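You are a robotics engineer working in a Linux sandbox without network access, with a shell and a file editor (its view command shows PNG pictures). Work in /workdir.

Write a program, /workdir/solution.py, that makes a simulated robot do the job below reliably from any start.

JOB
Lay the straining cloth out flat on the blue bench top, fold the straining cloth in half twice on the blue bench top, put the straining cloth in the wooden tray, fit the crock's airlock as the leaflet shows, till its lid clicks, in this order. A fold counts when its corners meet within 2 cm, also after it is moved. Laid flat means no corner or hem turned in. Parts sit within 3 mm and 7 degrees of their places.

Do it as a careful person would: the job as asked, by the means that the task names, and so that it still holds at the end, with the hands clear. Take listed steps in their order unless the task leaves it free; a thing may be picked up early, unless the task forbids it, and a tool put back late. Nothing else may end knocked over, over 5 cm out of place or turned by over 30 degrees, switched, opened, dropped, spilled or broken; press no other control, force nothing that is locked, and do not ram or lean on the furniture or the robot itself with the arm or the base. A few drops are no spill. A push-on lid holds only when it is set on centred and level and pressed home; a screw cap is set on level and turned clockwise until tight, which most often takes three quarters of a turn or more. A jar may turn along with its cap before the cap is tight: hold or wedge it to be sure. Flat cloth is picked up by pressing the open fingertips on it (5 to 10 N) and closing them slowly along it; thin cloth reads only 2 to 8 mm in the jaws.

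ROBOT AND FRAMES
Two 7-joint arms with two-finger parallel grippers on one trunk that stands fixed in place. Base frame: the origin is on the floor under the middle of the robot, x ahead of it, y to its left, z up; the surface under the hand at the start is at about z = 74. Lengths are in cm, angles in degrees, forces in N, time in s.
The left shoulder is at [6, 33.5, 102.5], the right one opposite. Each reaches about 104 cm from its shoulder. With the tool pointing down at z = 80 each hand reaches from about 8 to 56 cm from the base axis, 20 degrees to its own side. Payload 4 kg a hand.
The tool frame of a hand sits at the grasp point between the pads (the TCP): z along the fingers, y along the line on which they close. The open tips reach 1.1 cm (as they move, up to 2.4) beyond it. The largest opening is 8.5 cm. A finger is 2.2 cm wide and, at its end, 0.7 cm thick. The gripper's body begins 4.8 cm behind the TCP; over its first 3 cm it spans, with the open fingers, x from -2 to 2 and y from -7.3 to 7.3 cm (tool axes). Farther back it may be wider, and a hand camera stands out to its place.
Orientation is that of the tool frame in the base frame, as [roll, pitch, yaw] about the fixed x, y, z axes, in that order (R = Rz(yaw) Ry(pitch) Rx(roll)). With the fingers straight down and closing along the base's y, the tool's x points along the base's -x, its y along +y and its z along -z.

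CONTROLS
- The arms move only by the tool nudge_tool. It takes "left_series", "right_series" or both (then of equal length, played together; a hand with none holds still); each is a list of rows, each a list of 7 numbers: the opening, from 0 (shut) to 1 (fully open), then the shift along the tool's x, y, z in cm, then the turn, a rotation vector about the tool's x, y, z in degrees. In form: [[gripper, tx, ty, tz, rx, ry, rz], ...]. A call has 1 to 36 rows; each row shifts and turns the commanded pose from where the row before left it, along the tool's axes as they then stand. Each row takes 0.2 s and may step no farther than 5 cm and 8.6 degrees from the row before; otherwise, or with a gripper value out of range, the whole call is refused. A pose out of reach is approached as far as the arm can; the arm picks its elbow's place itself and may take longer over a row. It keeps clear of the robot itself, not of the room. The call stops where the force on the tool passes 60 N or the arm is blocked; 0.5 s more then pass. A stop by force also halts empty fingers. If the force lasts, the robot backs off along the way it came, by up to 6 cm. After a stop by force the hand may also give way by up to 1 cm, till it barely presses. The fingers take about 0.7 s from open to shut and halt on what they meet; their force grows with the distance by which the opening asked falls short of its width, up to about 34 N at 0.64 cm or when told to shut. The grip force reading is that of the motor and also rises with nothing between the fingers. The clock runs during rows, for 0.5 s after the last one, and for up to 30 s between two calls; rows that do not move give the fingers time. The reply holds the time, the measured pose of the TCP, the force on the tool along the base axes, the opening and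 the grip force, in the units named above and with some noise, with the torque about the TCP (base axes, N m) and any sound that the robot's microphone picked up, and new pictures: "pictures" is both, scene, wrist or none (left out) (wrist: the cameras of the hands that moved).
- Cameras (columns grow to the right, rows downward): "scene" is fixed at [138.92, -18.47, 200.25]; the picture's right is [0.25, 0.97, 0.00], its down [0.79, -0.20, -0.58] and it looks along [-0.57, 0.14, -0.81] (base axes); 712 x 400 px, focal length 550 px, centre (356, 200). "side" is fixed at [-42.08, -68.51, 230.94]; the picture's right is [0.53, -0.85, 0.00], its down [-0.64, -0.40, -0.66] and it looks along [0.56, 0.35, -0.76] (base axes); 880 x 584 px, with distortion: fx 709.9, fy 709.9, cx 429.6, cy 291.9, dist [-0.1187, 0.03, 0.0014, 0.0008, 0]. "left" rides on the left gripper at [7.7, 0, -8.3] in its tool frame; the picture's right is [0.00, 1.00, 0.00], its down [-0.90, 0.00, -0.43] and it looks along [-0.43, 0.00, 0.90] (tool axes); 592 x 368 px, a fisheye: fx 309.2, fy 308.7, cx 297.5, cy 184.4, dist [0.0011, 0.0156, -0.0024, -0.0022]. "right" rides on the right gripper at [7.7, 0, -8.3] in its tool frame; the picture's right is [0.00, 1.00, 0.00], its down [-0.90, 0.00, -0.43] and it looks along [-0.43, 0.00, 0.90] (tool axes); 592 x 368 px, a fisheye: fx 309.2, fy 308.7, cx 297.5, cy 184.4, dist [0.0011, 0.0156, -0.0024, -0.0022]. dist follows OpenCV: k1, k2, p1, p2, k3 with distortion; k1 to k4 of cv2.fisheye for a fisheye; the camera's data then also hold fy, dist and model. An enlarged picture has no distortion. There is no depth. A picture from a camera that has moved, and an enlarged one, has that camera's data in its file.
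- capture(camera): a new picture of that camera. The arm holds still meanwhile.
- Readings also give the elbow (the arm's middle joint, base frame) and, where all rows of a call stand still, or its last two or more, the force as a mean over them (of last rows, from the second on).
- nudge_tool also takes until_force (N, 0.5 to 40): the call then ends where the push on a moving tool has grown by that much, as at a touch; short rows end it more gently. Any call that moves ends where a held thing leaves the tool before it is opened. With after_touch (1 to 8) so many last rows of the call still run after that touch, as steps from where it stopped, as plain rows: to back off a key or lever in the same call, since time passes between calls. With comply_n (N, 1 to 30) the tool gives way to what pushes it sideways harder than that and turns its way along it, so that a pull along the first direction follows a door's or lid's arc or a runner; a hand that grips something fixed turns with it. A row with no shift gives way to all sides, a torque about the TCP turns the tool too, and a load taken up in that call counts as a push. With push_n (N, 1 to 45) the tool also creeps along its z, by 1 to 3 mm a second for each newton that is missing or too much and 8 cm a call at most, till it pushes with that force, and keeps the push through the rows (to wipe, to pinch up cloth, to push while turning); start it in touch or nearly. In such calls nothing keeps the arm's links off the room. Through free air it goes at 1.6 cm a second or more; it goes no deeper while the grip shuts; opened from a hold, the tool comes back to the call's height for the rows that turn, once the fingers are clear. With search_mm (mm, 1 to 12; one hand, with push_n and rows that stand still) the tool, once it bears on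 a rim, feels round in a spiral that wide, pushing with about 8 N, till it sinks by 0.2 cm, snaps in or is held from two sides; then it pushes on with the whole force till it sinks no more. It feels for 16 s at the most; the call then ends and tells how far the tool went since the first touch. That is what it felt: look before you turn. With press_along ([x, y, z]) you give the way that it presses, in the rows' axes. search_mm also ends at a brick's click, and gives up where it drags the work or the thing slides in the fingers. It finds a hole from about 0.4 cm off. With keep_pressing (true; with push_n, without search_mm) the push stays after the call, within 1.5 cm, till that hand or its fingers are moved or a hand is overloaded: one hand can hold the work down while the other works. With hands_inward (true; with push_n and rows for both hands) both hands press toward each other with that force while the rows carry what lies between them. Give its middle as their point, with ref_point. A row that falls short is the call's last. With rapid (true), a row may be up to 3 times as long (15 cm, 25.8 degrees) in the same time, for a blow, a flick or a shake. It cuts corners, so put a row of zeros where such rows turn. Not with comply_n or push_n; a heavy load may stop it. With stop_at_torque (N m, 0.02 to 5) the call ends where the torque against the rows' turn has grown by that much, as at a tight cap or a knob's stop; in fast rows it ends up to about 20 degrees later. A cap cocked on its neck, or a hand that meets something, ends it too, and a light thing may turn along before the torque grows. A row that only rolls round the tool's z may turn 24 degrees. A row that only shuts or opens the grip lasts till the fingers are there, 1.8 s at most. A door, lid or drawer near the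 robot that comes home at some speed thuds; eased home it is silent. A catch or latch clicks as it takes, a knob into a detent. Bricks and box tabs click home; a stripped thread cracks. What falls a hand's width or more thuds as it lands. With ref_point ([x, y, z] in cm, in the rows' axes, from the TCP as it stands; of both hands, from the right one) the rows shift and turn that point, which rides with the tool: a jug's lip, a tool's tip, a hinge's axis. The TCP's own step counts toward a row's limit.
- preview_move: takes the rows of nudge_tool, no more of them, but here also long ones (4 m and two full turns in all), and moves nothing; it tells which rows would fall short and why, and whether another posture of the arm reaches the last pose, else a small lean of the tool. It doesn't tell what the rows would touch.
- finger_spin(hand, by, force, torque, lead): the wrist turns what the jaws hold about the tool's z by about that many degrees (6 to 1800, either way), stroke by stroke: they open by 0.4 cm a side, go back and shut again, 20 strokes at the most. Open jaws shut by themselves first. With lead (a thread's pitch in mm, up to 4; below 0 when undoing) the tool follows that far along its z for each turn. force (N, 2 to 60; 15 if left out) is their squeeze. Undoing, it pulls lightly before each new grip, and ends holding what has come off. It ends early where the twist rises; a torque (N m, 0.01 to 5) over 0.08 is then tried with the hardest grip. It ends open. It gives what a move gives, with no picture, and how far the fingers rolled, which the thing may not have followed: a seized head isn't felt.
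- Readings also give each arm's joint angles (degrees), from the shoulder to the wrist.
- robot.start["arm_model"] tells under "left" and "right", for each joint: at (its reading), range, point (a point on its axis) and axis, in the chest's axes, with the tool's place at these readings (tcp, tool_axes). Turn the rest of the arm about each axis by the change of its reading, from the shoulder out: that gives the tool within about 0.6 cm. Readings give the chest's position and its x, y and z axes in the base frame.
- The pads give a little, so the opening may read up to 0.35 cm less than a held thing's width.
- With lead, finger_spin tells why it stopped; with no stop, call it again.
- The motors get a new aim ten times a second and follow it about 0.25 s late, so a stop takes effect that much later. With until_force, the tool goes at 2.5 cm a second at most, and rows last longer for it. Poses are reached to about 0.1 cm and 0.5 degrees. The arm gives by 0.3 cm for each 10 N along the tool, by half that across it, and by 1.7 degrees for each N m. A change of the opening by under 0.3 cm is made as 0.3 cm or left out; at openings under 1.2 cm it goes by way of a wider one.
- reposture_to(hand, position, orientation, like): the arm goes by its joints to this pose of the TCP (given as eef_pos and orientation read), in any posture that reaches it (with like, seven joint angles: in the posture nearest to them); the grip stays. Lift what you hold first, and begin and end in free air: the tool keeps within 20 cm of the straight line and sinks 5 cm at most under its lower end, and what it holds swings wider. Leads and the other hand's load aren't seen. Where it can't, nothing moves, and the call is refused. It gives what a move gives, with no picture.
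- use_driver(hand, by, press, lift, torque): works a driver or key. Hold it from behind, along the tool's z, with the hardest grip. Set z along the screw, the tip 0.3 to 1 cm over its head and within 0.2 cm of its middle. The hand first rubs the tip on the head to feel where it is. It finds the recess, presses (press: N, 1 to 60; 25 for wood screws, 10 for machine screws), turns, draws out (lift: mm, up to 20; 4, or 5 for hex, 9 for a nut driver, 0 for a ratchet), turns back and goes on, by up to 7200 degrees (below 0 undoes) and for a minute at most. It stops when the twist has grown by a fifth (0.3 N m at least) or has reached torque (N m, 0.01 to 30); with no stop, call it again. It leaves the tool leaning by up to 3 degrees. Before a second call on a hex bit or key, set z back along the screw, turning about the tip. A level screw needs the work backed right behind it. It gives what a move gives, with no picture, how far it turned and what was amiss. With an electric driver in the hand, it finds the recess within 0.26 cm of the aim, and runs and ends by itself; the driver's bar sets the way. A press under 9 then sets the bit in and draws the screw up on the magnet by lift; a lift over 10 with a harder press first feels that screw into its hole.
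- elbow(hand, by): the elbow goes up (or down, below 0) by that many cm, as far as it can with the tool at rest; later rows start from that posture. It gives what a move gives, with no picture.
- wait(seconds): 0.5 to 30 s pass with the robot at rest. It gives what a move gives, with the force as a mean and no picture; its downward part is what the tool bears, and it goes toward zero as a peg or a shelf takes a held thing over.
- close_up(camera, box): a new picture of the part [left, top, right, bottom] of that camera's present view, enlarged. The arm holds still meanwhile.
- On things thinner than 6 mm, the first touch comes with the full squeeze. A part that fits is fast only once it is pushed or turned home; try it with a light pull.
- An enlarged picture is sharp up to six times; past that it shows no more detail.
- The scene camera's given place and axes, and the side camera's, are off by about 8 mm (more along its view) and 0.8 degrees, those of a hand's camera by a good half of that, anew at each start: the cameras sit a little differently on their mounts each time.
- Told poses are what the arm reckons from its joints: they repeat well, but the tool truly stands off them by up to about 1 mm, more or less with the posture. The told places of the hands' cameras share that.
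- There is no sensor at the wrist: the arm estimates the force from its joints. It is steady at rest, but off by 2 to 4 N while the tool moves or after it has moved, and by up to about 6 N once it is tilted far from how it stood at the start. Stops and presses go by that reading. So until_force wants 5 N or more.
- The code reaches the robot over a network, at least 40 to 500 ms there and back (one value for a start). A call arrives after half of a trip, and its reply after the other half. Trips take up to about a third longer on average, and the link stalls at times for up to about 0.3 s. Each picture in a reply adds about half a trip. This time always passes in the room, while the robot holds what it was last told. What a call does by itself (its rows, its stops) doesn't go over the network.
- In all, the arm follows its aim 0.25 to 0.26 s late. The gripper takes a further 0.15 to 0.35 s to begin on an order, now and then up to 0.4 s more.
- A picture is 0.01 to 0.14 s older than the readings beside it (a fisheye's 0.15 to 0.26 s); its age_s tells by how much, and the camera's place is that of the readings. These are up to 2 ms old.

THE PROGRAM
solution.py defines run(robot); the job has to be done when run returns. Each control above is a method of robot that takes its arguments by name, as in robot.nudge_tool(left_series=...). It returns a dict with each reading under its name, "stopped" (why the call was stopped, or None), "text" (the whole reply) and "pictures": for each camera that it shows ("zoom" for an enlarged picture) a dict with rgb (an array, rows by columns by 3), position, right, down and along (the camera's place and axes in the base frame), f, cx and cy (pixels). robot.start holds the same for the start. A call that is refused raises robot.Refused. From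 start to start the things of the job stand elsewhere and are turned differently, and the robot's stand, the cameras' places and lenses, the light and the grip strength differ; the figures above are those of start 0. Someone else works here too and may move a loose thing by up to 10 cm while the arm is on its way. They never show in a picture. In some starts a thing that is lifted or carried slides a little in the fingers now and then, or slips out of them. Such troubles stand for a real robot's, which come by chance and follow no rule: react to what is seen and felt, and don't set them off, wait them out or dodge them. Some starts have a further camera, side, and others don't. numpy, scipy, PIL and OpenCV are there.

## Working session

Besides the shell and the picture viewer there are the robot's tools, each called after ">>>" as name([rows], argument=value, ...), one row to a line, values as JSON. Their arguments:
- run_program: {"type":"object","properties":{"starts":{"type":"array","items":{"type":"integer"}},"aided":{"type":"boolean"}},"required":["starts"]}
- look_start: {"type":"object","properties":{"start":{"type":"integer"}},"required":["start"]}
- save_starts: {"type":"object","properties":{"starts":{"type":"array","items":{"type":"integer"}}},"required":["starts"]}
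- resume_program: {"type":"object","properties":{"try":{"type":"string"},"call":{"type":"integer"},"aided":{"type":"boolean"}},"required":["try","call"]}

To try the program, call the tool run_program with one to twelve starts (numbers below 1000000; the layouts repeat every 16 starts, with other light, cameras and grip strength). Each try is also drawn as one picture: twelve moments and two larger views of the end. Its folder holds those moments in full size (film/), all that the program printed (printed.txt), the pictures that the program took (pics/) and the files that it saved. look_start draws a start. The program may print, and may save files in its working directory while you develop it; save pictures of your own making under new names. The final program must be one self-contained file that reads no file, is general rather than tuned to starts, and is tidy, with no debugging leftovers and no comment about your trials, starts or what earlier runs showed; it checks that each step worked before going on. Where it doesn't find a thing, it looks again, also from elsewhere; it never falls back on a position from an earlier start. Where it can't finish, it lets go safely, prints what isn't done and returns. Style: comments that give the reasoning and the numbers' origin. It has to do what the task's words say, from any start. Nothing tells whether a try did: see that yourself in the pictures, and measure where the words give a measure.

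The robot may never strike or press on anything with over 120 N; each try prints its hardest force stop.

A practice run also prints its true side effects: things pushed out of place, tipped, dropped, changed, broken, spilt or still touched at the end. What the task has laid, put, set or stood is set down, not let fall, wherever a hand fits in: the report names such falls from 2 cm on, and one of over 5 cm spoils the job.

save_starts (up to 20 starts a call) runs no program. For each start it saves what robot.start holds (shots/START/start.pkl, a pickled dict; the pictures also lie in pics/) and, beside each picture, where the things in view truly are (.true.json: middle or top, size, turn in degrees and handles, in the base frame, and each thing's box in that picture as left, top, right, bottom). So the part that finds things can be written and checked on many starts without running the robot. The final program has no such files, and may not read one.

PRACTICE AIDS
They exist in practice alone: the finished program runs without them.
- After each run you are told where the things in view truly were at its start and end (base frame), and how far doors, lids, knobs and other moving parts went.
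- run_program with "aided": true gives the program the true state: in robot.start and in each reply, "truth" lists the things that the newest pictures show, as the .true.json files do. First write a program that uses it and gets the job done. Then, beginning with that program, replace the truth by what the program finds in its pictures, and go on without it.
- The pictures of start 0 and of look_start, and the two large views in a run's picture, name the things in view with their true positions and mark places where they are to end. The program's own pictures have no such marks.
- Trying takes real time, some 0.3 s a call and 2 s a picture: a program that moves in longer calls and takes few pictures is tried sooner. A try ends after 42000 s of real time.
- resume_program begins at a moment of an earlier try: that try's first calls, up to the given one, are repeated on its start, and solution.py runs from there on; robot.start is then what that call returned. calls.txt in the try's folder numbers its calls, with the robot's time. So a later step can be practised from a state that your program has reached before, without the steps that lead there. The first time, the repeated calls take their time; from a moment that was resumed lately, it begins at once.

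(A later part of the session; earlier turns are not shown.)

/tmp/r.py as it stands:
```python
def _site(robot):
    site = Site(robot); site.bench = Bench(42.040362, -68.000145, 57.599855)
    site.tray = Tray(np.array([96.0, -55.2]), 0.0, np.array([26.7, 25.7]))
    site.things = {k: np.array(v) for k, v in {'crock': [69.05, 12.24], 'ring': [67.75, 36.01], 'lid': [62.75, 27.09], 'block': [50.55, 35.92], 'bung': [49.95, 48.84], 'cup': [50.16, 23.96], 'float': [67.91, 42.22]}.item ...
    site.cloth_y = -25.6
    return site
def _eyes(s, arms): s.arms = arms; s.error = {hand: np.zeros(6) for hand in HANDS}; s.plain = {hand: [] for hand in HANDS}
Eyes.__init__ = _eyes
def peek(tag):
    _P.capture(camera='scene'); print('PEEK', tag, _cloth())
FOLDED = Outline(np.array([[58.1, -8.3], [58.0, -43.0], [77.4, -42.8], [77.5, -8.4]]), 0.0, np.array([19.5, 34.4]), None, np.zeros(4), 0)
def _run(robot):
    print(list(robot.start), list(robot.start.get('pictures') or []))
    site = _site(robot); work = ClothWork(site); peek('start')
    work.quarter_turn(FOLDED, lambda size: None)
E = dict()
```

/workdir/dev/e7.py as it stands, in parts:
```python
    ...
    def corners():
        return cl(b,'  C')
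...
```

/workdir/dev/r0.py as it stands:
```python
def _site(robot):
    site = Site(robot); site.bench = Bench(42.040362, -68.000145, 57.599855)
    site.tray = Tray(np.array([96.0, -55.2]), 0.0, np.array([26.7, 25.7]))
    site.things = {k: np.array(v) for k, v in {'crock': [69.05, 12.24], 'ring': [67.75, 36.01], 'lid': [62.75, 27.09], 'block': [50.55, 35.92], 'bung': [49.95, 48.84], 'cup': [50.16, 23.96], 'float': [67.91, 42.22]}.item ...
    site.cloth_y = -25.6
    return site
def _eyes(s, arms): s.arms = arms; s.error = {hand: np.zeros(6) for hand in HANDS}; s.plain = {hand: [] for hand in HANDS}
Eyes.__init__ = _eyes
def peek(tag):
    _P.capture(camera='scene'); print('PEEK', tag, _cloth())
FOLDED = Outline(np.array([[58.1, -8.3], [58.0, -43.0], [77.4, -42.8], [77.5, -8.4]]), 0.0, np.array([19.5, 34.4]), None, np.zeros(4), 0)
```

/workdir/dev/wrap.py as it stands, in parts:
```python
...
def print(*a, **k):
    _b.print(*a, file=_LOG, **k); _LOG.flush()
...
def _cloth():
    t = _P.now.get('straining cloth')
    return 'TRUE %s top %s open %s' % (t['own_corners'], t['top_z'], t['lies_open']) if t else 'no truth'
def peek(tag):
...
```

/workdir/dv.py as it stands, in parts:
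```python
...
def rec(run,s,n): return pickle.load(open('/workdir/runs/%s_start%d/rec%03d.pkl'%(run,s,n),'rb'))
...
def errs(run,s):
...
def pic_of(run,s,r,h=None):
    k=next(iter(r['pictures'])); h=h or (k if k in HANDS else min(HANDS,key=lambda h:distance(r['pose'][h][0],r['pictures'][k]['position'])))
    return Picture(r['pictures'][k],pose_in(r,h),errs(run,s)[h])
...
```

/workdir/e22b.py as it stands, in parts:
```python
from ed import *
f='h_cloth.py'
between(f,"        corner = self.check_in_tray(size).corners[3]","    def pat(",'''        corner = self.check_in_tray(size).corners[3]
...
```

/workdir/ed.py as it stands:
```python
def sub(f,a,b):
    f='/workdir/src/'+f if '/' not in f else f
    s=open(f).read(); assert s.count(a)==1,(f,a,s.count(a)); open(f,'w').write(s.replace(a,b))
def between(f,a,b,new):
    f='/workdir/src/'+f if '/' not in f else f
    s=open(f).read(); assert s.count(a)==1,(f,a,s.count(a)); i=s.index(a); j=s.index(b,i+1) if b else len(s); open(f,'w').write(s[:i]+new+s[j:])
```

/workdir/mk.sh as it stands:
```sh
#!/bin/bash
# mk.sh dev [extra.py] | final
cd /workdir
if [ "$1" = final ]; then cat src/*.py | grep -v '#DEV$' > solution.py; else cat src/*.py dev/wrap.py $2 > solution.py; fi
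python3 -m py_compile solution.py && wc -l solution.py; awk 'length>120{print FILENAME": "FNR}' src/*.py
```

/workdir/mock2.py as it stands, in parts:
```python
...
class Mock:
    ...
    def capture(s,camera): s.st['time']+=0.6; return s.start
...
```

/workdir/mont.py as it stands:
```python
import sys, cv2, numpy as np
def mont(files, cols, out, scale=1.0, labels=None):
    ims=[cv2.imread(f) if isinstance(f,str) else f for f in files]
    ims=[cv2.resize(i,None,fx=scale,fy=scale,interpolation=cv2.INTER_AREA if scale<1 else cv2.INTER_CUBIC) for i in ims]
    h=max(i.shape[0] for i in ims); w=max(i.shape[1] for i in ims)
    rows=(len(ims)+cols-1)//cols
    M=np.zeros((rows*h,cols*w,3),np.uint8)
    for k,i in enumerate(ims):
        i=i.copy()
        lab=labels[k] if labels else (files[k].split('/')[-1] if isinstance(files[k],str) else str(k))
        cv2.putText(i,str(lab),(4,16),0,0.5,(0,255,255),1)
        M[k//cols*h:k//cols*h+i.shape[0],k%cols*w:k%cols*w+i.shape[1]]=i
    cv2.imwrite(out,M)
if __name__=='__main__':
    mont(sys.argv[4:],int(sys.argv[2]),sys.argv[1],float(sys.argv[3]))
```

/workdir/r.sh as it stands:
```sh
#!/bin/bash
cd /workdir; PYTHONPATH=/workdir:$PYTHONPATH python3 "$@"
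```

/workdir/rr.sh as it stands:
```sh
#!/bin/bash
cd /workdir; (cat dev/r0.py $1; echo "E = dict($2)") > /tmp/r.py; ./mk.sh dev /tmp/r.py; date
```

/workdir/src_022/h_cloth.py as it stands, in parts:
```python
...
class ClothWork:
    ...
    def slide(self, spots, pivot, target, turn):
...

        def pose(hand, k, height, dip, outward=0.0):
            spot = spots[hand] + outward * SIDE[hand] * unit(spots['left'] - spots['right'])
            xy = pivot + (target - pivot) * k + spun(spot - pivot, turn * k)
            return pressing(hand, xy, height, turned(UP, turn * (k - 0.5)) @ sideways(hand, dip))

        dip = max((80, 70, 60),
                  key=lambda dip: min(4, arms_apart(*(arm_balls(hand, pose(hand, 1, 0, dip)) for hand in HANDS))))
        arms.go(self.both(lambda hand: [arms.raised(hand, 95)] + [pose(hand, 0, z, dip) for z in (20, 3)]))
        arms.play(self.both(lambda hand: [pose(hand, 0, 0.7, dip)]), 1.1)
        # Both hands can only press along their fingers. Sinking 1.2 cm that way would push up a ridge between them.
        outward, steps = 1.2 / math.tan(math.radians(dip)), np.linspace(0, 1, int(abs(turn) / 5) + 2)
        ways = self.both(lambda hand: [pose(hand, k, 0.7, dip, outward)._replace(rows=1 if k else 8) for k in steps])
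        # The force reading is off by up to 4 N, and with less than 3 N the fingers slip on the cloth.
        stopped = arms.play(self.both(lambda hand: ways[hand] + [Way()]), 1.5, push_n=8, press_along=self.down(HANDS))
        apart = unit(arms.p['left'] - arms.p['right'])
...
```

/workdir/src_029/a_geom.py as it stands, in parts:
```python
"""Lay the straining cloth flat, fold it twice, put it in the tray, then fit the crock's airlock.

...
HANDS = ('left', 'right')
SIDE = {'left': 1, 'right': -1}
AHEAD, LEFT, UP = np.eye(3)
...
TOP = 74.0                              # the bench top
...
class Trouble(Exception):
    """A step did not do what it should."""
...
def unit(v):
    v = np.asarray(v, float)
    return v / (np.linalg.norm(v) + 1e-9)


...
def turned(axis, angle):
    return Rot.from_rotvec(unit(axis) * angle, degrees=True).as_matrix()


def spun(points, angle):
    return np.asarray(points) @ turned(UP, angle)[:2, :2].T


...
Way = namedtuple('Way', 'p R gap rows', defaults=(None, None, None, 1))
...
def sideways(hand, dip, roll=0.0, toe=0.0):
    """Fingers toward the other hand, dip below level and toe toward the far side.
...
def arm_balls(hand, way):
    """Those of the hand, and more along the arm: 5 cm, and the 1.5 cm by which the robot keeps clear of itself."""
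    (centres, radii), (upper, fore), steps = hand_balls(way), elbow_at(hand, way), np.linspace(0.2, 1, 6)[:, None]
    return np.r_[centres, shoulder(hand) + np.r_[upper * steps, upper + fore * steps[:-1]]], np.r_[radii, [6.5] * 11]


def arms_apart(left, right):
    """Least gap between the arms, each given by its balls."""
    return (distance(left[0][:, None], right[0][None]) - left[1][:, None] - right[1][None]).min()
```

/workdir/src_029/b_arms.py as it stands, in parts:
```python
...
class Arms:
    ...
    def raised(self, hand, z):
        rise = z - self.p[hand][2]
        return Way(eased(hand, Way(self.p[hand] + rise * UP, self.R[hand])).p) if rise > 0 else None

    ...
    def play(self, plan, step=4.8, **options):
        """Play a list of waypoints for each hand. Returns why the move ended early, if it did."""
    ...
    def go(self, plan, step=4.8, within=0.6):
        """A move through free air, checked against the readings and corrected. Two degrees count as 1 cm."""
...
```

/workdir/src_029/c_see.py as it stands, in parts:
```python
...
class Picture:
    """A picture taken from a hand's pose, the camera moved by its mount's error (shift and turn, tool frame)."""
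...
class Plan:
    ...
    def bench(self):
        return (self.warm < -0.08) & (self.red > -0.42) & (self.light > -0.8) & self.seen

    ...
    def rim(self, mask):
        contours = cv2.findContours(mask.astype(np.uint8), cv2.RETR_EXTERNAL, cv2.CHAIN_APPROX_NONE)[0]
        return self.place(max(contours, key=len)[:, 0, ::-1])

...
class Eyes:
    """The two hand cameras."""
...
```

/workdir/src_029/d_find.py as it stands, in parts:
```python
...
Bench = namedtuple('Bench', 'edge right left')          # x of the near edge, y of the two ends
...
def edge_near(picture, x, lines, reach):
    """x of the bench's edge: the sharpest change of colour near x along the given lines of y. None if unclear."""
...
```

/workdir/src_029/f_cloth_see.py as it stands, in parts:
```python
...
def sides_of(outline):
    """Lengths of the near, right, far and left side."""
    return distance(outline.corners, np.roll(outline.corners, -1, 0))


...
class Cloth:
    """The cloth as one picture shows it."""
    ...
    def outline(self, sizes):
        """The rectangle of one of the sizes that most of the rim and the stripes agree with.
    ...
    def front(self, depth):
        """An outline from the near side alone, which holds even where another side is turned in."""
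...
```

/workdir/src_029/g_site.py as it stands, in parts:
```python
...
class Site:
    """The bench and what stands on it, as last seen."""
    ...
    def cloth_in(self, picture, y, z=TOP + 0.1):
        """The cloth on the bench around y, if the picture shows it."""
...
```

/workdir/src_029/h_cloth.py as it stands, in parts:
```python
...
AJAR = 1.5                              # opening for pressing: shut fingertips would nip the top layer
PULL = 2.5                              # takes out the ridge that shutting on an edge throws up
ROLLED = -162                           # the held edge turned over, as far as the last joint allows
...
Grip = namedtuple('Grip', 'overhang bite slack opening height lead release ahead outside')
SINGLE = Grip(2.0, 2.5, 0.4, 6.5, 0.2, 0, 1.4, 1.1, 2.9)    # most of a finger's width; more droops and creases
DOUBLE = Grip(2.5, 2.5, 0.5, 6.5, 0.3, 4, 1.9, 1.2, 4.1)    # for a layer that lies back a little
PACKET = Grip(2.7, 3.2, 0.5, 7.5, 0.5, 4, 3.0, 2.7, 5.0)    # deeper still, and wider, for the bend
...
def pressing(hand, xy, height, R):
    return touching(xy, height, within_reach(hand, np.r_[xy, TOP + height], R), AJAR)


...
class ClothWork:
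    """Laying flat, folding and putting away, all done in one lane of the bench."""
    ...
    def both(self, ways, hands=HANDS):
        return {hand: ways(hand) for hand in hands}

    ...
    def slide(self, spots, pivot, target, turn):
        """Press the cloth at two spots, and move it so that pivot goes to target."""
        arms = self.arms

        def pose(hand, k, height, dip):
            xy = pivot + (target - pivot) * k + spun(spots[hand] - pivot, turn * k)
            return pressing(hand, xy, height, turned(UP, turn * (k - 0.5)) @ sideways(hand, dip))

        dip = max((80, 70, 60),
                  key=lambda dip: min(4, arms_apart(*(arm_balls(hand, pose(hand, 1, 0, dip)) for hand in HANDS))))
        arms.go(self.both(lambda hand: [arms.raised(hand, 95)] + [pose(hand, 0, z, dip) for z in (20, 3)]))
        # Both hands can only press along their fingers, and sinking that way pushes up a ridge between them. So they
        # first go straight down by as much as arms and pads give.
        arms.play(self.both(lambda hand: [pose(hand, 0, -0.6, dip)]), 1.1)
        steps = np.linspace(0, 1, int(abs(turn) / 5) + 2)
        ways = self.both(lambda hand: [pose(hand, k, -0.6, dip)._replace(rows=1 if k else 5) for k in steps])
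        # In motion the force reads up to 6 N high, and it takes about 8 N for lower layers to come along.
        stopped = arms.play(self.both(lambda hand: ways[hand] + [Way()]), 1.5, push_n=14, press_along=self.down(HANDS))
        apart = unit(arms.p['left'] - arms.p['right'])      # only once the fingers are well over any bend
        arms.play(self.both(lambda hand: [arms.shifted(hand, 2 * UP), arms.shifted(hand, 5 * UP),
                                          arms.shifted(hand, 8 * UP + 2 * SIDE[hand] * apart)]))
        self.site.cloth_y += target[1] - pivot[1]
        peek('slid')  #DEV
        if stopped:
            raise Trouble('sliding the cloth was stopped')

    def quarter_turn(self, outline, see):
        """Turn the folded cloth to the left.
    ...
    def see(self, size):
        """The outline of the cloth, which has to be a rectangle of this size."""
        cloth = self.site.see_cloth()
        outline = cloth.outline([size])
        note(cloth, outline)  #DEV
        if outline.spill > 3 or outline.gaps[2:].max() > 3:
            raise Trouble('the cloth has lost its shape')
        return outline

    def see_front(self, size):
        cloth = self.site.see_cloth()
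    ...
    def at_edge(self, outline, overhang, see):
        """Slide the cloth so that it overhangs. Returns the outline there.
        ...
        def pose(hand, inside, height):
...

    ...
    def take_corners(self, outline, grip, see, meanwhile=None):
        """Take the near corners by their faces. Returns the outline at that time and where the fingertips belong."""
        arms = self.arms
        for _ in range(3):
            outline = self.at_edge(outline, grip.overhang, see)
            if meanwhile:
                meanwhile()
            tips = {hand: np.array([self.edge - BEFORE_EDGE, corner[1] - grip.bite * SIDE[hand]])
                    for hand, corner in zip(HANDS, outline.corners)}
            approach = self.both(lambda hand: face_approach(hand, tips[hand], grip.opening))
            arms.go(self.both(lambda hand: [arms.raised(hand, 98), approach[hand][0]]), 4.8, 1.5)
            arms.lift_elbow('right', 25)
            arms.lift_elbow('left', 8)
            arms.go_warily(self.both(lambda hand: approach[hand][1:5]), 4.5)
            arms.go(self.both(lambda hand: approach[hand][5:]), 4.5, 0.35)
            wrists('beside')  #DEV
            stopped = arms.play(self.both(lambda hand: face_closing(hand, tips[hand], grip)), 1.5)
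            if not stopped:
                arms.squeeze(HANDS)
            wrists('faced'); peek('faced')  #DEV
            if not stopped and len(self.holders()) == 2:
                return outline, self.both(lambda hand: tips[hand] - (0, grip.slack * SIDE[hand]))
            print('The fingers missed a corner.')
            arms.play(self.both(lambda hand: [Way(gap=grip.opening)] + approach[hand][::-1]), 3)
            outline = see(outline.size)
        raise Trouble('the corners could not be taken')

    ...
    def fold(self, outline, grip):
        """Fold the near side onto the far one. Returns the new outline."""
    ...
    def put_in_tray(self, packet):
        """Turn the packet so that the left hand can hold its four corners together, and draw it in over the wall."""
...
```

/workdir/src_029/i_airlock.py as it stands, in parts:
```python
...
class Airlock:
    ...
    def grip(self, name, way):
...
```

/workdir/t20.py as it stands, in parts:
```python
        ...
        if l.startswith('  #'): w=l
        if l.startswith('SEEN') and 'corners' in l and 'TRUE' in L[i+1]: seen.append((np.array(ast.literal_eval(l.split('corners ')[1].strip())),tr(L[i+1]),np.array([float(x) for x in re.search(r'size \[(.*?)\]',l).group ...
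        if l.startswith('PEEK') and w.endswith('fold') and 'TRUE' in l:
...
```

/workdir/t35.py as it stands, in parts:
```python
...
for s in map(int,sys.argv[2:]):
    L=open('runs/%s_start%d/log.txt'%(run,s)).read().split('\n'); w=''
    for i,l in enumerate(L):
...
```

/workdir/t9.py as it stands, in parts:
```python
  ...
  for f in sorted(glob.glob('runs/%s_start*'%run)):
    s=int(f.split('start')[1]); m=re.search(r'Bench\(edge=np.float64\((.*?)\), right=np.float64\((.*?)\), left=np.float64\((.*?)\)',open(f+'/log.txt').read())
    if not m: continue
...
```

View /workdir/v/a.png

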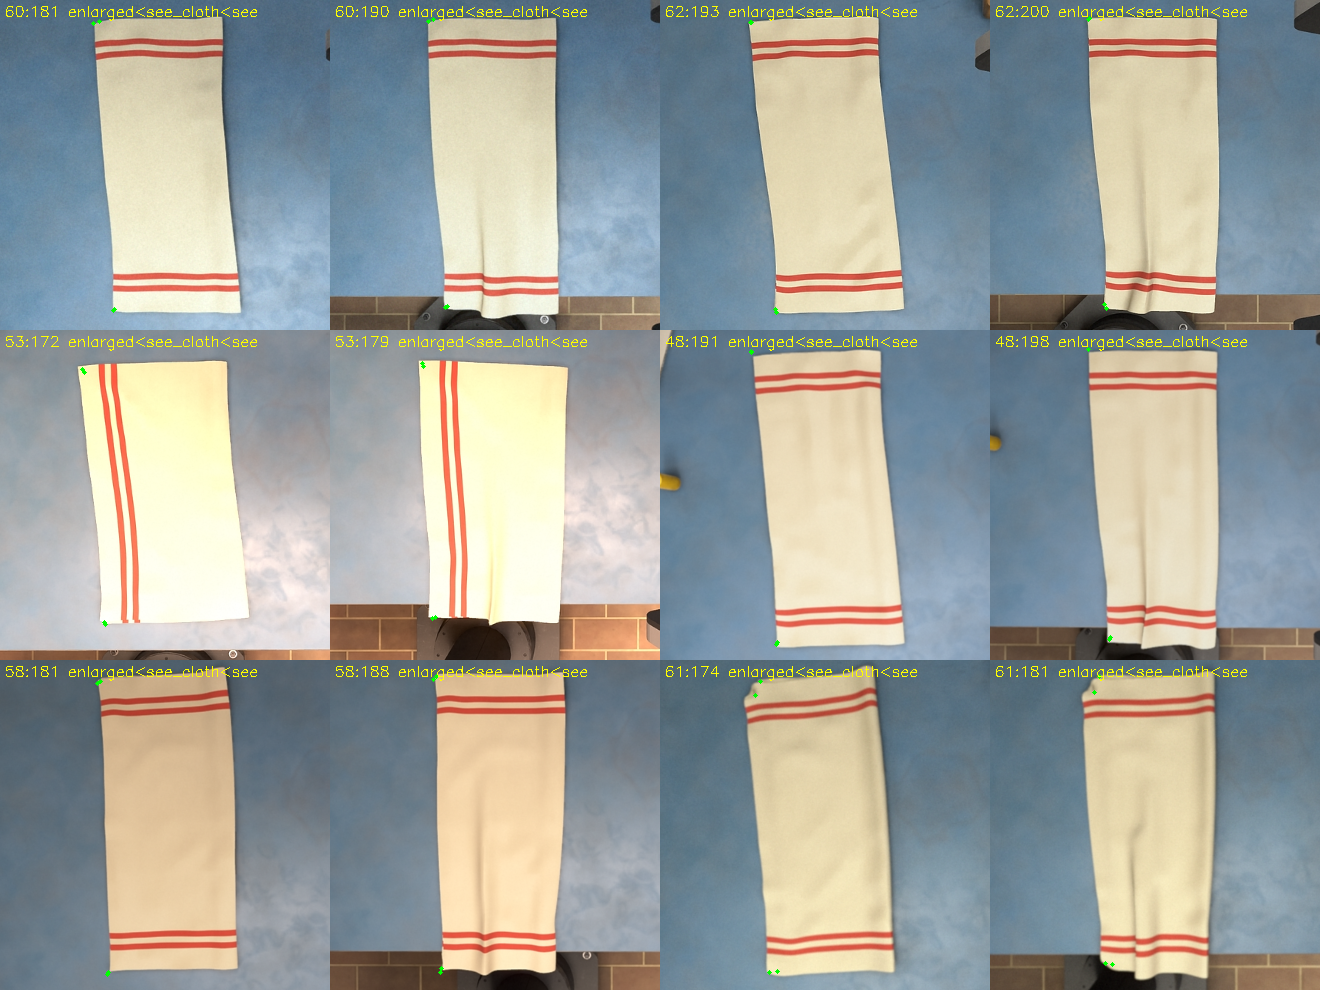

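```bash
cd /workdir; cat src/c_see.py | sed -n 1,200p; awk '/^MISSES/{n++} n==1&&/^SEEN/{print FILENAME, $0}' runs/022_start14/log.txt | head -3 | cut -c1-220; for s in 2 7 12 9 5 4 51 1 6 8; do awk '/^MISSES/{n++} n==1&&/^SEEN/{print}' runs/022_start$s/log.txt | head -2 | cut -c1-105; done
```

```text
# ------------------------------------------------------------------------------------------------- cameras

class Picture:
    """A picture taken from a hand's pose, the camera moved by its mount's error (shift and turn, tool frame)."""

    def __init__(self, data, pose, error=np.zeros(6)):
        self.data, self.rgb, self.pose = data, data['rgb'], pose
        self.position = np.asarray(data['position']) + pose.R @ error[:3]
        axes = np.c_[data['right'], data['down'], data['along']]
        self.axes = Rot.from_rotvec(pose.R @ error[3:], degrees=True).as_matrix() @ axes

    def project(self, points):
        x, y, z = np.moveaxis((np.asarray(points) - self.position) @ self.axes, -1, 0)
        data = self.data
        if data.get('model') == 'fisheye':
            radius = np.hypot(x, y) + 1e-9
            angle = np.arctan2(radius, z)
            scale = angle * (1 + sum(k * angle ** (2 * n + 2) for n, k in enumerate(data['dist']))) / radius
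        else:
            scale = 1 / np.maximum(z, 1e-3)
        return np.stack([data['cx'] + data['f'] * x * scale, data['cy'] + data.get('fy', data['f']) * y * scale], -1)

    def on_level(self, points, z):
        """Where points seem to lie if they are taken to be at the height z."""
        rays = np.asarray(points) - self.position
        return self.position[:2] + rays[..., :2] * (z - self.position[2]) / rays[..., 2:]


def sample(image, rows, columns):
    return ndi.map_coordinates(image, [rows, columns], order=1, mode='nearest')


def mount_error(data, pose):
    """The error of a hand camera's told place, from where the pads of the open fingers show in its picture.

    Work is done close to the fingers, and there this leaves less than 1 mm.
    """
    # Outline of a pad in the tool frame: outer front edge, tip, inner edge of the tip, inner back edge. The
    # tip's front corner is rounded, so the outline runs a quarter of a cm inside the pad's full width.
    corners = np.array([(0.84, 5.11, 0.35), (0.84, 5.11, 1.05), (0.84, 4.26, 1.05), (-1.1, 4.26, 1.05),
                        (-1.1, 4.26, -2.5)])
    points, ahead = [], []
    for s in (1, -1):
        for a, b, count in zip(corners * (1, s, 1), corners[1:] * (1, s, 1), (4, 6, 12, 16)):
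            points += [a + (b - a) * k for k in np.linspace(0.2, 0.8, count)]
            ahead += [unit(b - a) * 0.05 * s] * count
    R, told = pose.R, Picture(data, pose)
    points = pose.p + np.array(points) @ R.T
    along = told.project(points + np.array(ahead) @ R.T) - told.project(points)
    outward = np.c_[-along[:, 1], along[:, 0]] / np.linalg.norm(along, axis=1)[:, None]
    light = cv2.GaussianBlur(data['rgb'].max(2).astype(np.float32) + 15, (0, 0), 0.8)

    def brightening(image, pixels, width):
        outer, inner = pixels + outward * width, pixels - outward * width
        return sample(image, outer[..., 1], outer[..., 0]) - sample(image, inner[..., 1], inner[..., 0])

    # A coarse search over shifts of three times the stated error, then a fit to the edges themselves.
    best, error = -1, None
    for depth in np.arange(-1.6, 1.61, 0.2):
        shifts = np.c_[grid(1.3, 0.07), np.full(len(grid(1.3, 0.07)), depth)] @ told.axes.T
        scores = np.clip(brightening(np.log(light), told.project(points - shifts[:, None]), 2.5), -0.3, 0.4).mean(1)
        if scores.max() > best:
            best, error = scores.max(), np.r_[R.T @ shifts[scores.argmax()], 0, 0, 0]
    for reach in (4, 3):
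        pixels = Picture(data, pose, error).project(points)
        steps = np.arange(-reach, reach + 0.01, 0.1)
        rise = brightening(light, pixels + steps[:, None, None] * outward, 0.7)
        edges, clear = pixels + steps[rise.argmax(0), None] * outward, rise.max(0) > 8

        def misfit(e):
            off = ((Picture(data, pose, e).project(points) - edges) * outward).sum(1)
            return np.r_[off * clear, e / 0.33]         # the mounts are good to about 0.33 cm and degrees an axis

        error = least_squares(misfit, error, loss='soft_l1').x
    return error


def disk(radius):
    return cv2.getStructuringElement(cv2.MORPH_ELLIPSE, (2 * round(radius) + 1,) * 2)


def largest(mask):
    labels, count = ndi.label(mask)
    return labels == np.bincount(labels[mask]).argmax() if count else mask


class Plan:
    """A picture seen from straight above, as if everything in it lay at the height z."""

    def __init__(self, picture, centre, half, z=TOP, density=10):
        self.picture, self.z, self.density = picture, z, density
        self.origin = np.asarray(centre[:2], float) - half
        rows, columns = (np.ones(2) * half * 2 * density).astype(int)
        self.points = self.place(np.stack(np.mgrid[:rows, :columns], -1))
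        points = np.dstack([self.points, np.full((rows, columns), z)])
        pixels = picture.project(points).astype(np.float32)
        self.rgb = cv2.remap(picture.rgb, pixels[..., 0], pixels[..., 1], cv2.INTER_LINEAR,
                             borderMode=cv2.BORDER_REPLICATE)
        self.seen = ((pixels > 1) & (pixels < np.array(picture.rgb.shape[1::-1]) - 2)).all(2)
        rays = (points - picture.position) / distance(points, picture.position)[..., None]
        for ball, radius in list(zip(*hand_balls(picture.pose)))[:10]:      # the hand's own fingers
            self.seen &= rays @ unit(ball - picture.position) < math.cos(radius / distance(ball, picture.position))
        # Colours are log ratios, which shade doesn't change, and the bench's blue takes out the camera's cast:
        # against white it has 0.28 more blue and 0.18 more green than red.
        light = np.log(cv2.GaussianBlur(self.rgb.astype(np.float32), (0, 0), 0.8) + 3)
        ratios = light[..., :1] - light[..., [2, 1]]
        blue = (ratios[..., 0] < -0.12) & self.seen
        cast = np.median(ratios[blue], 0) + (0.28, 0.18) if blue.mean() > 0.05 else (0, 0)
        self.warm, self.red = np.moveaxis(ratios - cast, -1, 0)
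        self.hue, self.strength = np.degrees(np.arctan2(self.red, self.warm)), np.hypot(self.red, self.warm)
        self.light = light.max(2) - (np.median(light.max(2)[blue]) if blue.any() else light.mean())

    def place(self, cells):
        return self.origin + np.asarray(cells) / self.density

    def at(self, layer, points):
        cells = (np.asarray(points) - self.origin) * self.density
        return sample(layer.astype(np.float32), cells[..., 0], cells[..., 1])

    def coloured(self, hues, least):
        return (self.hue > hues[0]) & (self.hue < hues[1]) & (self.strength > least) & self.seen

    def bench(self):
        return (self.warm < -0.08) & (self.red > -0.42) & (self.light > -0.8) & self.seen

    def morph(self, mask, operation, radius):
        return cv2.morphologyEx(mask.astype(np.uint8), operation, disk(radius * self.density)) > 0

    def rim(self, mask):
        contours = cv2.findContours(mask.astype(np.uint8), cv2.RETR_EXTERNAL, cv2.CHAIN_APPROX_NONE)[0]
        return self.place(max(contours, key=len)[:, 0, ::-1])

    def hidden_by(self, posts):
        """What upright cylinders (x, y, radius, top) cover in this view."""
        mask = np.zeros(self.seen.shape, np.uint8)
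        for x, y, radius, top in posts:
            rings = [np.r_[(x, y) + radius * heading(a), z] for a in range(0, 360, 30) for z in (TOP, top)]
            cells = (self.picture.on_level(rings, self.z) - self.origin) * self.density
            cv2.fillConvexPoly(mask, cv2.convexHull(cells[:, ::-1].round().astype(np.int32)), 1)
        return mask > 0


class Eyes:
    """The two hand cameras."""

    def __init__(self, arms):
        self.arms = arms
        self.error = {hand: np.zeros(6) for hand in HANDS}
        # Whole pictures with the fingers wide open.
        self.plain = {hand: [Picture(arms.robot.start['pictures'][hand], arms.pose(hand))] for hand in HANDS}

    def viewpoint(self, hand, position, azimuth=0.0, lean=CAMERA_TILT):
        """The waypoint that puts the camera at position. Where it stays short of that, it leans toward there."""
        R = downward(azimuth, lean)
        camera = eased(hand, Way(position - R @ CAMERA, R)).p + R @ CAMERA
        short = (position - camera)[:2] @ heading(azimuth)
        R = downward(azimuth, lean + math.degrees(math.atan2(short, camera[2] - TOP)))
        return eased(hand, Way(camera - R @ CAMERA, R, OPEN))

    def aim(self, ways):
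        """Go up, over to the waypoints, and let the arms come to rest: a picture is up to 0.26 s old."""
        arms = self.arms
        for last_go in (False, True):
            try:
                arms.go({hand: [arms.raised(hand, 100), way, Way()] for hand, way in ways.items()})
                if last_go or not any(map(arms.flipped, ways)):
                    return
            except Trouble:
                if last_go:
                    raise
            arms.rest(list(ways))

    def whole(self, hand):
        data = self.arms.robot.capture(camera=hand)['pictures'][hand]
        picture = Picture(data, self.arms.pose(hand), self.error[hand])
        if picture.pose.gap > OPEN - 0.1:
            self.plain[hand].append(picture)
        return picture

    def calibrate(self, hand):
        """Returns the pictures taken so far, corrected. In their mean the background fades and the fingers stay."""
        last, mean = self.plain[hand][-1], np.mean([each.rgb for each in self.plain[hand]], 0)
        self.error[hand] = mount_error(dict(last.data, rgb=mean), last.pose)
        self.plain[hand] = [Picture(each.data, each.pose, self.error[hand]) for each in self.plain[hand]]
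        return self.plain[hand][1:]

    def enlarged(self, hand, centre, half):
        """An enlarged picture of the level square around centre."""
        pose, earlier = self.arms.pose(hand), self.plain[hand][0]
        square = np.asarray(centre) + np.c_[grid(half, half), np.zeros(9)]
        pixels = earlier.project(earlier.pose.p + (square - pose.p) @ pose.R @ earlier.pose.R.T)
        size = np.array(earlier.rgb.shape[1::-1])
        low = np.clip(pixels.min(0), 0, size - 40)
        box = np.r_[low, np.clip(pixels.max(0), low + 40, size)].astype(int)
        reply = self.arms.robot.close_up(camera=hand, box=box.tolist())
        return Picture(reply['pictures']['zoom'], pose, self.error[hand])

runs/022_start14/log.txt SEEN open 0.48 angle 1.5 size [34.4 19.5] gaps [0.4 0.4 0.2 0.6] sides [ 0.4 -0.2 -0.4 -0.3] spill 0.4 corners [[45.4, -14.1], [44.4, -34.0], [78.6, -32.2], [79.5, -13.1]] 
runs/022_start14/log.txt SEEN open 0.48 angle -1.0 size [34.4 19.5] gaps [0.7 0.2 0.2 0.5] sides [-0.9 -0.3 -0.3  0.4] spill 0.7 corners [[40.1, -14.5], [39.6, -33.1], [73.7, -33.4], [74.9, -14.2]] 
runs/022_start14/log.txt SEEN open 0.25 angle -2.5 size [17.2 19.5] gaps [0.1 0.3 0.4 0.5] sides [ 0.1 -0.1 -0.3 -0.4] spill 0.4 corners [[56.5, -14.6], [55.5, -34.1], [72.7, -34.4], [73.3, -15.2]] 
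SEEN open 0.49 angle 3.5 size [34.4 19.5] gaps [0.  0.5 0.1 0.5] sides [-0.1 -0.1  0.2 -0.4] spill 0.6 co
SEEN open 0.48 angle -2.5 size [34.4 19.5] gaps [0.1 0.6 0.  0.3] sides [-1.9 -0.6  0.1 -0.2] spill 0.5 c
SEEN open 0.49 angle 2.5 size [34.4 19.5] gaps [0.1 0.4 0.1 0.6] sides [-0.2 -0.3 -0.2  0.1] spill 0.5 co
SEEN open 0.48 angle -0.5 size [34.4 19.5] gaps [0.3 0.1 0.  0.5] sides [-1.3 -0.9 -0.1  0.1] spill 0.3 c
SEEN open 0.49 angle 6.0 size [34.4 19.5] gaps [0.5 0.5 0.2 0.8] sides [ 0.  -0.2 -0.3  0.2] spill 0.7 co
SEEN open 0.48 angle 0.0 size [34.4 19.5] gaps [0.9 0.2 0.1 0.7] sides [-1.7 -0.2 -0.   0.6] spill 0.8 co
SEEN open 0.49 angle 4.0 size [34.4 19.5] gaps [0.1 0.4 0.1 0.5] sides [ 0.1  0.2 -0.  -0.6] spill 0.5 co
SEEN open 0.48 angle -2.0 size [34.4 19.5] gaps [0.3 0.2 0.1 0.4] sides [-1.1 -0.6  0.1  0. ] spill 0.2 c
SEEN open 0.49 angle 2.0 size [39.  17.2] gaps [0.1 0.3 0.1 0.5] sides [-0.3  0.7 -0.6  0.1] spill 0.8 co
SEEN open 0.49 angle 0.5 size [39.  17.2] gaps [0.2 0.5 0.1 0.5] sides [-0.5  0.7 -0.5 -0.5] spill 0.7 co
SEEN open 0.49 angle 2.5 size [34.4 19.5] gaps [0.4 0.2 0.1 0.5] sides [-0.1  0.2  0.  -0.1] spill 0.7 co
SEEN open 0.48 angle -2.5 size [34.4 19.5] gaps [0.2 0.3 0.1 0.5] sides [-2.2 -0.4  0.2  0.1] spill 0.4 c
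SEEN open 0.49 angle 3.0 size [34.4 19.5] gaps [0.2 0.4 0.1 0.5] sides [-0.2  0.  -0.2 -0.4] spill 0.6 co
SEEN open 0.49 angle -0.5 size [34.4 19.5] gaps [0.1 0.5 0.  0.4] sides [-0.4  0.1 -0.1 -0.3] spill 0.5 c
SEEN open 0.50 angle -2.5 size [34.4 19.5] gaps [0.3 0.1 0.1 0.4] sides [0.1 0.1 0.1 0.1] spill 0.5 corne
SEEN open 0.49 angle -0.5 size [34.4 19.5] gaps [0.6 0.  0.1 0.3] sides [-0.2 -0.9  0.3 -0.1] spill 0.1 c
SEEN open 0.51 angle -2.0 size [34.4 19.5] gaps [0.  0.3 0.1 0.2] sides [0.2 0.5 0.1 0. ] spill 0.4 corne
SEEN open 0.50 angle -0.5 size [34.4 19.5] gaps [0.3 0.1 0.  0.2] sides [-0.1 -0.4  0.   0. ] spill 0.2 c
SEEN open 0.48 angle 2.5 size [34.4 19.5] gaps [0.2 0.4 0.1 0.4] sides [-0.2 -0.2 -0.2 -0.3] spill 0.5 co
SEEN open 0.49 angle -0.5 size [34.4 19.5] gaps [0.4 0.1 0.  0.3] sides [-0.8 -0.4 -0.1  0.2] spill 0.7 c
```

```bash
cd /workdir; cat dv.py; grep -l cloth_in t*.py; grep -h "^lane" runs/029_start60/log.txt runs/022_start14/log.txt | cut -c1-300
```

```text
import pickle,glob,sys,os,numpy as np,cv2
sys.path.insert(0,'/workdir')
from mont import mont
for _f in sorted(glob.glob('/workdir/src/*.py')): exec(compile(open(_f).read(),_f,'exec'))
def pose_of(d,gap=8.52):
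    r=np.array(d['right']);dn=np.array(d['down']);al=np.array(d['along'])
    A=np.c_[[0,1,0],[-0.903,0,-0.43],[-0.43,0,0.903]]
    R=np.c_[r,dn,al]@np.linalg.inv(A); u,_,vt=np.linalg.svd(R); R=u@vt
    return Way(np.array(d['position'])-R@CAMERA,R,gap)
def truth(rep):
    return {t['name'] + ('_top' if 'top' in t else ''): t for t in rep.get('truth',[])}
_C={}
def old(run,s):
    R=pickle.load(open('/workdir/runs/%s_start%d/rec.pkl'%(run,s),'rb')); D=dict(R); T={}
    for t,r in R[:10 if run=='012' else 2][::-1]: T.update(truth(r))
    f='/tmp/err_%s_%d.pkl'%(run,s)
    if os.path.exists(f): E=pickle.load(open(f,'rb'))
    else:
        E={}
        for h in HANDS:
            ds=[r['pictures'][h] for t,r in R if t.endswith(h) and h in r['pictures']]
            E[h]=mount_error(dict(ds[0],rgb=np.mean([d['rgb'] for d in ds],0)),pose_of(ds[0]))
        pickle.dump(E,open(f,'wb'))
    return R,T,E
S012=[0,1,2,3,4,5,7,8,9,11,13,14]; S011=[0,1,2,3,4,5,6,7,8,10,11,14]
def show(im): return np.ascontiguousarray(im[::-1,::-1,::-1])
def rec(run,s,n): return pickle.load(open('/workdir/runs/%s_start%d/rec%03d.pkl'%(run,s,n),'rb'))
def recs(run,s,key=''):
    out=[pickle.load(open(f,'rb')) for f in sorted(glob.glob('/workdir/runs/%s_start%d/rec*.pkl'%(run,s)))]
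    return [r for r in out if key in r['where']]
def pose_in(r,h):
    p,o,g=r['pose'][h]; return Way(np.array(p),Rot.from_euler('xyz',o,degrees=True).as_matrix(),g)
def errs(run,s):
    f='/tmp/err_%s_%d.pkl'%(run,s)
    if not os.path.exists(f):
        R=recs(run,s,'whole<survey'); E={}
        for h in HANDS:
            ds=[r for r in R if h in r['pictures']]
            E[h]=mount_error(dict(ds[-1]['pictures'][h],rgb=np.mean([d['pictures'][h]['rgb'] for d in ds],0)),pose_in(ds[-1],h))
        pickle.dump(E,open(f,'wb'))
    return pickle.load(open(f,'rb'))
def pic_of(run,s,r,h=None):
    k=next(iter(r['pictures'])); h=h or (k if k in HANDS else min(HANDS,key=lambda h:distance(r['pose'][h][0],r['pictures'][k]['position'])))
    return Picture(r['pictures'][k],pose_in(r,h),errs(run,s)[h])
LAY=pickle.load(open('/tmp/layouts.pkl','rb'))
def bench_of(s):
    tb=LAY[s%16]['blue bench top_top']['top']; return Bench(tb[0]-34.8,tb[1]-62.8,tb[1]+62.8)
t6.py
lane -25.70477810064098 bench Bench(edge=np.float64(42.14221389414017), right=np.float64(-72.50477810064098), left=np.float64(53.09522189935902)) Tray(centre=array([ 73.64, -43.12]), angle=np.float64(0.5), size=array([26.7, 25.7])) {'crock': array([72.63, 18.33]), 'ring': array([58.43, 27.88]), 'lid
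lane -25.200144603526738 bench Bench(edge=np.float64(42.040362283557194), right=np.float64(-68.00014460352673), left=np.float64(57.59985539647326)) Tray(centre=array([ 70.33, -47.92]), angle=np.float64(-10.5), size=array([26.7, 25.7])) {'crock': array([69.05, 12.24]), 'ring': array([67.75, 36.01]), 
```

```bash
cd /workdir; cat > t44.py <<'EOF'
# cache rims of the looks at the edge (with truth), runs 022 and 029
from dv import *
import re,ast
from multiprocessing import Pool
def one(a):
    run,s=a; L=open('runs/%s_start%d/log.txt'%(run,s)).read().split('\n'); out=[]
    m=re.search(r'edge=np.float64\((.*?)\), right=np.float64\((.*?)\), left=np.float64\((.*?)\)',next(l for l in L if l.startswith('lane')))
    site=Site.__new__(Site); site.bench=Bench(*map(float,m.groups())); site.things={}; site.tray=None; edge=site.bench.edge
    last=None
    for i,l in enumerate(L):
        if l.startswith('  #') and 'close_up enlarged<see_cloth' in l: n=int(l.split()[0][1:])
        if l.startswith('SEEN open') and 'size' in l: last=(n,l)
        if l.startswith('  #') and ' take_corners<' in l and last:
            n0,sl=last; last=None; r=rec(run,s,n0); t=r['truth']['straining cloth']; p=pic_of(run,s,r,'right'); y=t['centre'][1]
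            cloth=site.cloth_in(p,y)
            covered = cloth.plan.points[cloth.mask & (cloth.plan.points[..., 0] < edge + 2), 1]
            free = [line for line in y + np.arange(-26, 26, 0.5) if not (abs(covered - line) < 1.5).any()]
            seen = edge_near(p, edge, free, 1.2)
            if seen is not None: p.position[0] += edge - seen
            cloth=site.cloth_in(p,y,TOP+0.1); cloth.plan=cloth.mask=None
            size=np.array(re.search(r'size \[(.*?)\]',sl).group(1).split(),float)
            out.append(dict(run=run,s=s,n=n0,kind=l.split()[2].split('<')[1],cloth=cloth.__dict__,true=np.array(t['own_corners']),edge=edge,size=size,cam=p.position))
    return out
A=[('022',s) for s in (2,7,12,9,14,5,4,51,1,6,15,8)]+[('029',s) for s in (63,60,62,71,48,67,58,59,61,53,66,57)]
with Pool(2) as P: R=sum(P.map(one,A),[])
pickle.dump(R,open('/tmp/atedge.pkl','wb')); print(len(R))
EOF
time OMP_NUM_THREADS=1 ./r.sh t44.py
```

```text
115
real	0m34.354s
user	0m55.858s
sys	0m6.611s
```

```bash
cd /workdir; cat > t45.py <<'EOF'
from dv import *
np.set_printoptions(precision=1,suppress=True,linewidth=250,sign=' ',floatmode='fixed')
R=pickle.load(open('/tmp/atedge.pkl','rb')); rows={}
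for r in R:
    c=Cloth.__new__(Cloth); c.__dict__=r['cloth']; T=r['true']; near=T[T[:,0]<r['edge']+1.5]; size=r['size']
    kind=r['kind'] if r['kind']!='fold' else ('fold1' if size[1]>25 else 'fold2')
    f=c.front(size[0]); o=c.outline([size]) if kind.startswith('fold') else f
    for k,s in ((0,1),(1,-1)):
        if k and size[1]<23: continue
        if not len(near): continue
        ty=near[:,1].max() if k==0 else near[:,1].min(); z=near[np.argmax(s*near[:,1]),2]-74
        x,y=c.rim.T; x0=o.corners[k,0]
        est=[o.corners[k,1],o.tips[k,1],f.corners[k,1]]+[s*np.max(s*y[(x>x0+a)&(x<x0+b)]) for a,b in ((0,1.5),(1.5,3),(2,4))]
        rows.setdefault((kind,k),[]).append(s*(np.array(est)-ty))
        if kind=='fold2': print(r['run'],r['s'],r['n'],rows[kind,k][-1],'z %.1f'%z,'sides',sides_of(o)-np.tile(size[::-1],2),'front w %.1f'%(f.size[1]-size[1]))
for k,v in rows.items(): v=np.array(v); print(k,len(v),'mean',v.mean(0).round(2).tolist(),'sd',v.std(0).round(2).tolist())
EOF
./r.sh t45.py
```

```text
022 2 158 [ 0.0  0.1  0.4  0.2  0.2  0.2] z -0.1 sides [-1.9 -0.6  0.2 -0.1] front w -1.5
022 7 121 [-0.3 -0.3 -0.2 -0.2 -0.2 -0.1] z 0.0 sides [-1.3 -0.9 -0.1  0.1] front w -1.2
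022 12 187 [-0.3 -0.3  0.1 -0.1 -0.1 -0.1] z 0.0 sides [-1.7 -0.2 -0.0  0.6] front w -1.4
022 9 126 [ 0.2 -0.0  0.4  0.3  0.3  0.2] z 0.0 sides [-1.1 -0.6  0.1  0.0] front w -0.8
022 14 189 [-0.4 -0.7 -0.2 -0.4 -0.4 -0.4] z 0.1 sides [-0.9 -0.4 -0.3  0.5] front w -0.7
022 5 172 [-0.5 -0.3 -0.1 -0.2 -0.3 -0.4] z -0.4 sides [-0.5  0.6 -0.5 -0.5] front w -0.1
022 4 129 [-0.6 -0.7 -0.2 -0.4 -0.4 -0.4] z -0.3 sides [-2.2 -0.4  0.2  0.2] front w -1.7
022 51 204 [-0.5 -0.5 -0.2 -0.3 -0.4 -0.4] z 0.1 sides [-0.4  0.1 -0.1 -0.3] front w -0.1
022 1 141 [-0.1 -0.3  0.1  0.0  0.0  0.0] z -0.4 sides [-0.2 -0.9  0.2 -0.1] front w 0.1
022 6 185 [-0.1 -0.2  0.1 -0.0 -0.0 -0.0] z -0.5 sides [-0.1 -0.4  0.0  0.0] front w 0.2
022 8 165 [-0.2 -0.4  0.2  0.1  0.0  0.0] z 0.2 sides [-0.7 -0.4 -0.1  0.2] front w -0.3
029 63 366 [ 2.2 -0.1  0.2  0.0  0.1  0.1] z -0.7 sides [-0.0 -0.1 -0.1  0.1] front w -1.8
029 60 190 [ 2.1 -0.1  0.1 -0.1 -0.0 -0.0] z -0.2 sides [ 0.1 -0.0 -0.1  0.3] front w -1.9
029 62 200 [ 2.3 -0.1 -0.0 -0.1 -0.2 -0.2] z 0.0 sides [-0.3  0.3 -0.2 -0.1] front w -2.4
029 71 190 [-0.5 -0.5 -0.1 -0.1 -0.3 -0.4] z -0.3 sides [-1.1  0.5 -0.3 -0.1] front w -0.6
029 48 198 [ 2.8 -0.1  0.2 -0.1 -0.0 -0.0] z -0.1 sides [-0.3  0.3 -0.1  0.0] front w -2.7
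029 67 205 [-0.7 -0.7 -0.2 -0.3 -0.3 -0.4] z 0.0 sides [-2.3  0.2  0.1 -0.6] front w -1.8
029 58 188 [-0.7 -0.7 -0.4 -0.5 -0.4 -0.4] z -0.4 sides [-2.8  0.1 -0.1  0.7] front w -2.0
029 59 180 [-0.6 -0.6 -0.1 -0.2 -0.2 -0.2] z -0.1 sides [-2.2  0.1 -0.2  0.4] front w -1.7
029 61 181 [ 3.0  0.1  0.4  0.2  0.2  0.2] z -1.0 sides [-0.3  0.6  0.4  0.3] front w -2.8
029 53 179 [ 2.5  0.4  0.4  0.4  0.3  0.2] z 0.2 sides [-0.1 -0.2  0.2 -0.3] front w -2.1
029 66 131 [ 2.2 -0.2 -0.0 -0.2 -0.1  0.0] z 0.5 sides [-0.4  0.1  0.3 -0.3] front w -2.4
029 57 168 [-0.6 -0.7 -0.1 -0.1 -0.2 -0.3] z -0.2 sides [-0.8 -0.6  0.1 -0.0] front w -0.3
('face_pass', 0) 48 mean [1.98, 1.63, 1.98, 1.87, 1.99, 2.04] sd [5.7, 5.57, 5.7, 5.53, 5.79, 5.98]
('face_pass', 1) 47 mean [1.13, 0.95, 1.13, 1.08, 1.11, 1.11] sd [2.13, 2.1, 2.13, 2.12, 2.14, 2.16]
('fold1', 0) 26 mean [0.22, -0.1, 0.33, 0.21, 0.3, 0.32] sd [0.47, 0.43, 0.43, 0.41, 0.45, 0.45]
('fold1', 1) 26 mean [0.02, -0.08, 0.15, 0.12, 0.13, 0.14] sd [0.23, 0.22, 0.24, 0.24, 0.23, 0.23]
('fold2', 0) 23 mean [0.48, -0.3, 0.03, -0.09, -0.1, -0.12] sd [1.32, 0.3, 0.23, 0.22, 0.22, 0.22]
('put_in_tray', 0) 18 mean [0.18, -0.18, 0.18, -0.02, 0.1, 0.11] sd [0.28, 0.29, 0.28, 0.26, 0.28, 0.29]
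```

```bash
cd /workdir; cat > /tmp/e3.py <<'EOF'
from ed import *
between('h_cloth.py', "        def pose(hand, k, height, dip):", "        apart = unit(arms.p['left'] - arms.p['right'])", '''        def pose(hand, k, height, dip, outward=0.0):
            spot = spots[hand] + outward * SIDE[hand] * unit(spots['left'] - spots['right'])
            xy = pivot + (target - pivot) * k + spun(spot - pivot, turn * k)
            return pressing(hand, xy, height, turned(UP, turn * (k - 0.5)) @ sideways(hand, dip))

        dip = max((80, 70, 60),
                  key=lambda dip: min(4, arms_apart(*(arm_balls(hand, pose(hand, 1, 0, dip)) for hand in HANDS))))
        arms.go(self.both(lambda hand: [arms.raised(hand, 95)] + [pose(hand, 0, z, dip) for z in (20, 3)]))
        # push_n would creep along the leaning fingers and push up a ridge between them. So the hands are sent
        # straight down, by as much as arms and pads give under 12 N: with much less, lower layers lag behind.
        arms.play(self.both(lambda hand: [pose(hand, 0, 0.6, dip), pose(hand, 0, -SINK, dip, OUT)._replace(rows=3)]), 1.1)
        steps = np.linspace(0, 1, int(abs(turn) / 5) + 2)[1:]
        stopped = arms.play(self.both(lambda hand: [pose(hand, k, -SINK, dip, OUT) for k in steps] + [Way()]), 1.5)
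''')
sub('h_cloth.py', "PULL = 2.5 ", "SINK, OUT = 0.7, 0.2\nPULL = 2.5 ")
sub('h_cloth.py', """            raise Trouble('the cloth has lost its shape')
        return outline
""", """            raise Trouble('the cloth has lost its shape')
        outline.corners[:2, 1] = cloth.front(size[0]).corners[:2, 1]        # a ridge may have drawn them together
        return outline
""")
sub('h_cloth.py', "DOUBLE = Grip(2.5, 2.5,", "DOUBLE = Grip(2.5, 2.8,")
sub('h_cloth.py', """                return outline, self.both(lambda hand: tips[hand] - (0, grip.slack * SIDE[hand]))
""", """                ridge = max(0, sides_of(outline)[2] - sides_of(outline)[0])
                return outline, self.both(lambda hand: tips[hand] + (0, (ridge / 2 - grip.slack) * SIDE[hand]))
""")
EOF
python3 /tmp/e3.py
./r.sh - <<'EOF'
from dv import *
E=errs('022',14); print({h:E[h].round(4).tolist() for h in E})
EOF
cat > dev/r3.py <<'EOF'
def _eyes(s, arms):
    s.arms = arms; s.error = {h: np.array(v) for h, v in ERR.items()}; s.plain = {hand: [] for hand in HANDS}
    for h in HANDS: s.plain[h].append(Picture(arms.robot.capture(camera=h)['pictures'][h], arms.pose(h), s.error[h]))
Eyes.__init__ = _eyes
def _run(robot):
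    globals().update(E); print(E)
    site = _site(robot); work = ClothWork(site); peek('start'); print('MISSES 0. 0. 0. 0. 0. 0.')
    outline = work.quarter_turn(FOLDED, work.see)
    if E.get('full'):
        packet = work.fold(outline, DOUBLE); site.tray = site.tray; work.put_in_tray(packet)
    else: work.at_edge(outline, DOUBLE.overhang, work.see)
EOF
```

```text
{'left': [-0.0809, -0.3173, 0.0786, -0.2594, -0.0049, 0.0995], 'right': [0.015, -0.0467, 0.6978, -0.3591, 0.1017, 0.4807]}
```

```bash
cd /workdir; sed -i "1i ERR = {'left': [-0.0809, -0.3173, 0.0786, -0.2594, -0.0049, 0.0995], 'right': [0.015, -0.0467, 0.6978, -0.3591, 0.1017, 0.4807]}" dev/r3.py; ./rr.sh dev/r3.py "SINK=0.7, OUT=0.2"
```

```text
2199 solution.py
src/h_cloth.py: 190
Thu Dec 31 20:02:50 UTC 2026
```

>>> resume_program(try="022_start14", call=174, aided=true)

```text
start 14: the program ran to its end; ended at 392 s after 17 calls; force stops 0; side effects: none; picture: runs/030_start14/film.png
truly, at the start (base frame, cm): straining cloth middle [58.0, -6.4, 76.0], its own corners [[55.2, 2.0, 74.1], [47.2, -4.5, 74.3], [55.0, -16.2, 74.1], [63.0, -7.8, 80.3]], 24% lying open; blue bench top top [77.0, -4.9, 74.0], turned -90.0 degrees; wooden tray top [70.7, -47.9, 74.4], turned -100.0 degrees; cider crock middle [68.7, 12.4, 81.6], turned 54.0 degrees; green neck ring middle [67.8, 36.2, 74.5], turned -94.0 degrees; rubber bung middle [49.8, 49.2, 75.4], turned -130.0 degrees; airlock cup middle [50.2, 23.8, 77.5], turned -27.0 degrees; yellow float middle [68.2, 42.7, 76.0], turned 22.0 degrees; red airlock lid middle [62.8, 27.1, 75.1], turned 17.0 degrees; drilled block middle [50.5, 36.1, 75.5], turned -90.0 degrees
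truly, at the end (base frame, cm): straining cloth middle [57.2, -24.5, 74.2], its own corners [[40.7, -15.1, 74.7], [74.4, -15.4, 74.7], [74.7, -15.1, 74.1], [40.7, -15.3, 74.1]], 50% lying open; blue bench top top [77.0, -4.9, 74.0], turned -90.0 degrees; wooden tray top [97.2, -55.6, 74.4], turned -90.0 degrees; cider crock middle [68.7, 12.4, 81.6], turned 54.0 degrees; green neck ring middle [67.8, 36.2, 74.5], turned -94.0 degrees; rubber bung middle [49.8, 49.2, 75.4], turned -130.0 degrees; airlock cup middle [50.2, 23.8, 77.5], turned -27.0 degrees; yellow float middle [68.2, 42.7, 76.0], turned 22.0 degrees; red airlock lid middle [62.8, 27.1, 75.1], turned 17.0 degrees; drilled block middle [50.5, 36.1, 75.5], turned -90.0 degrees
```

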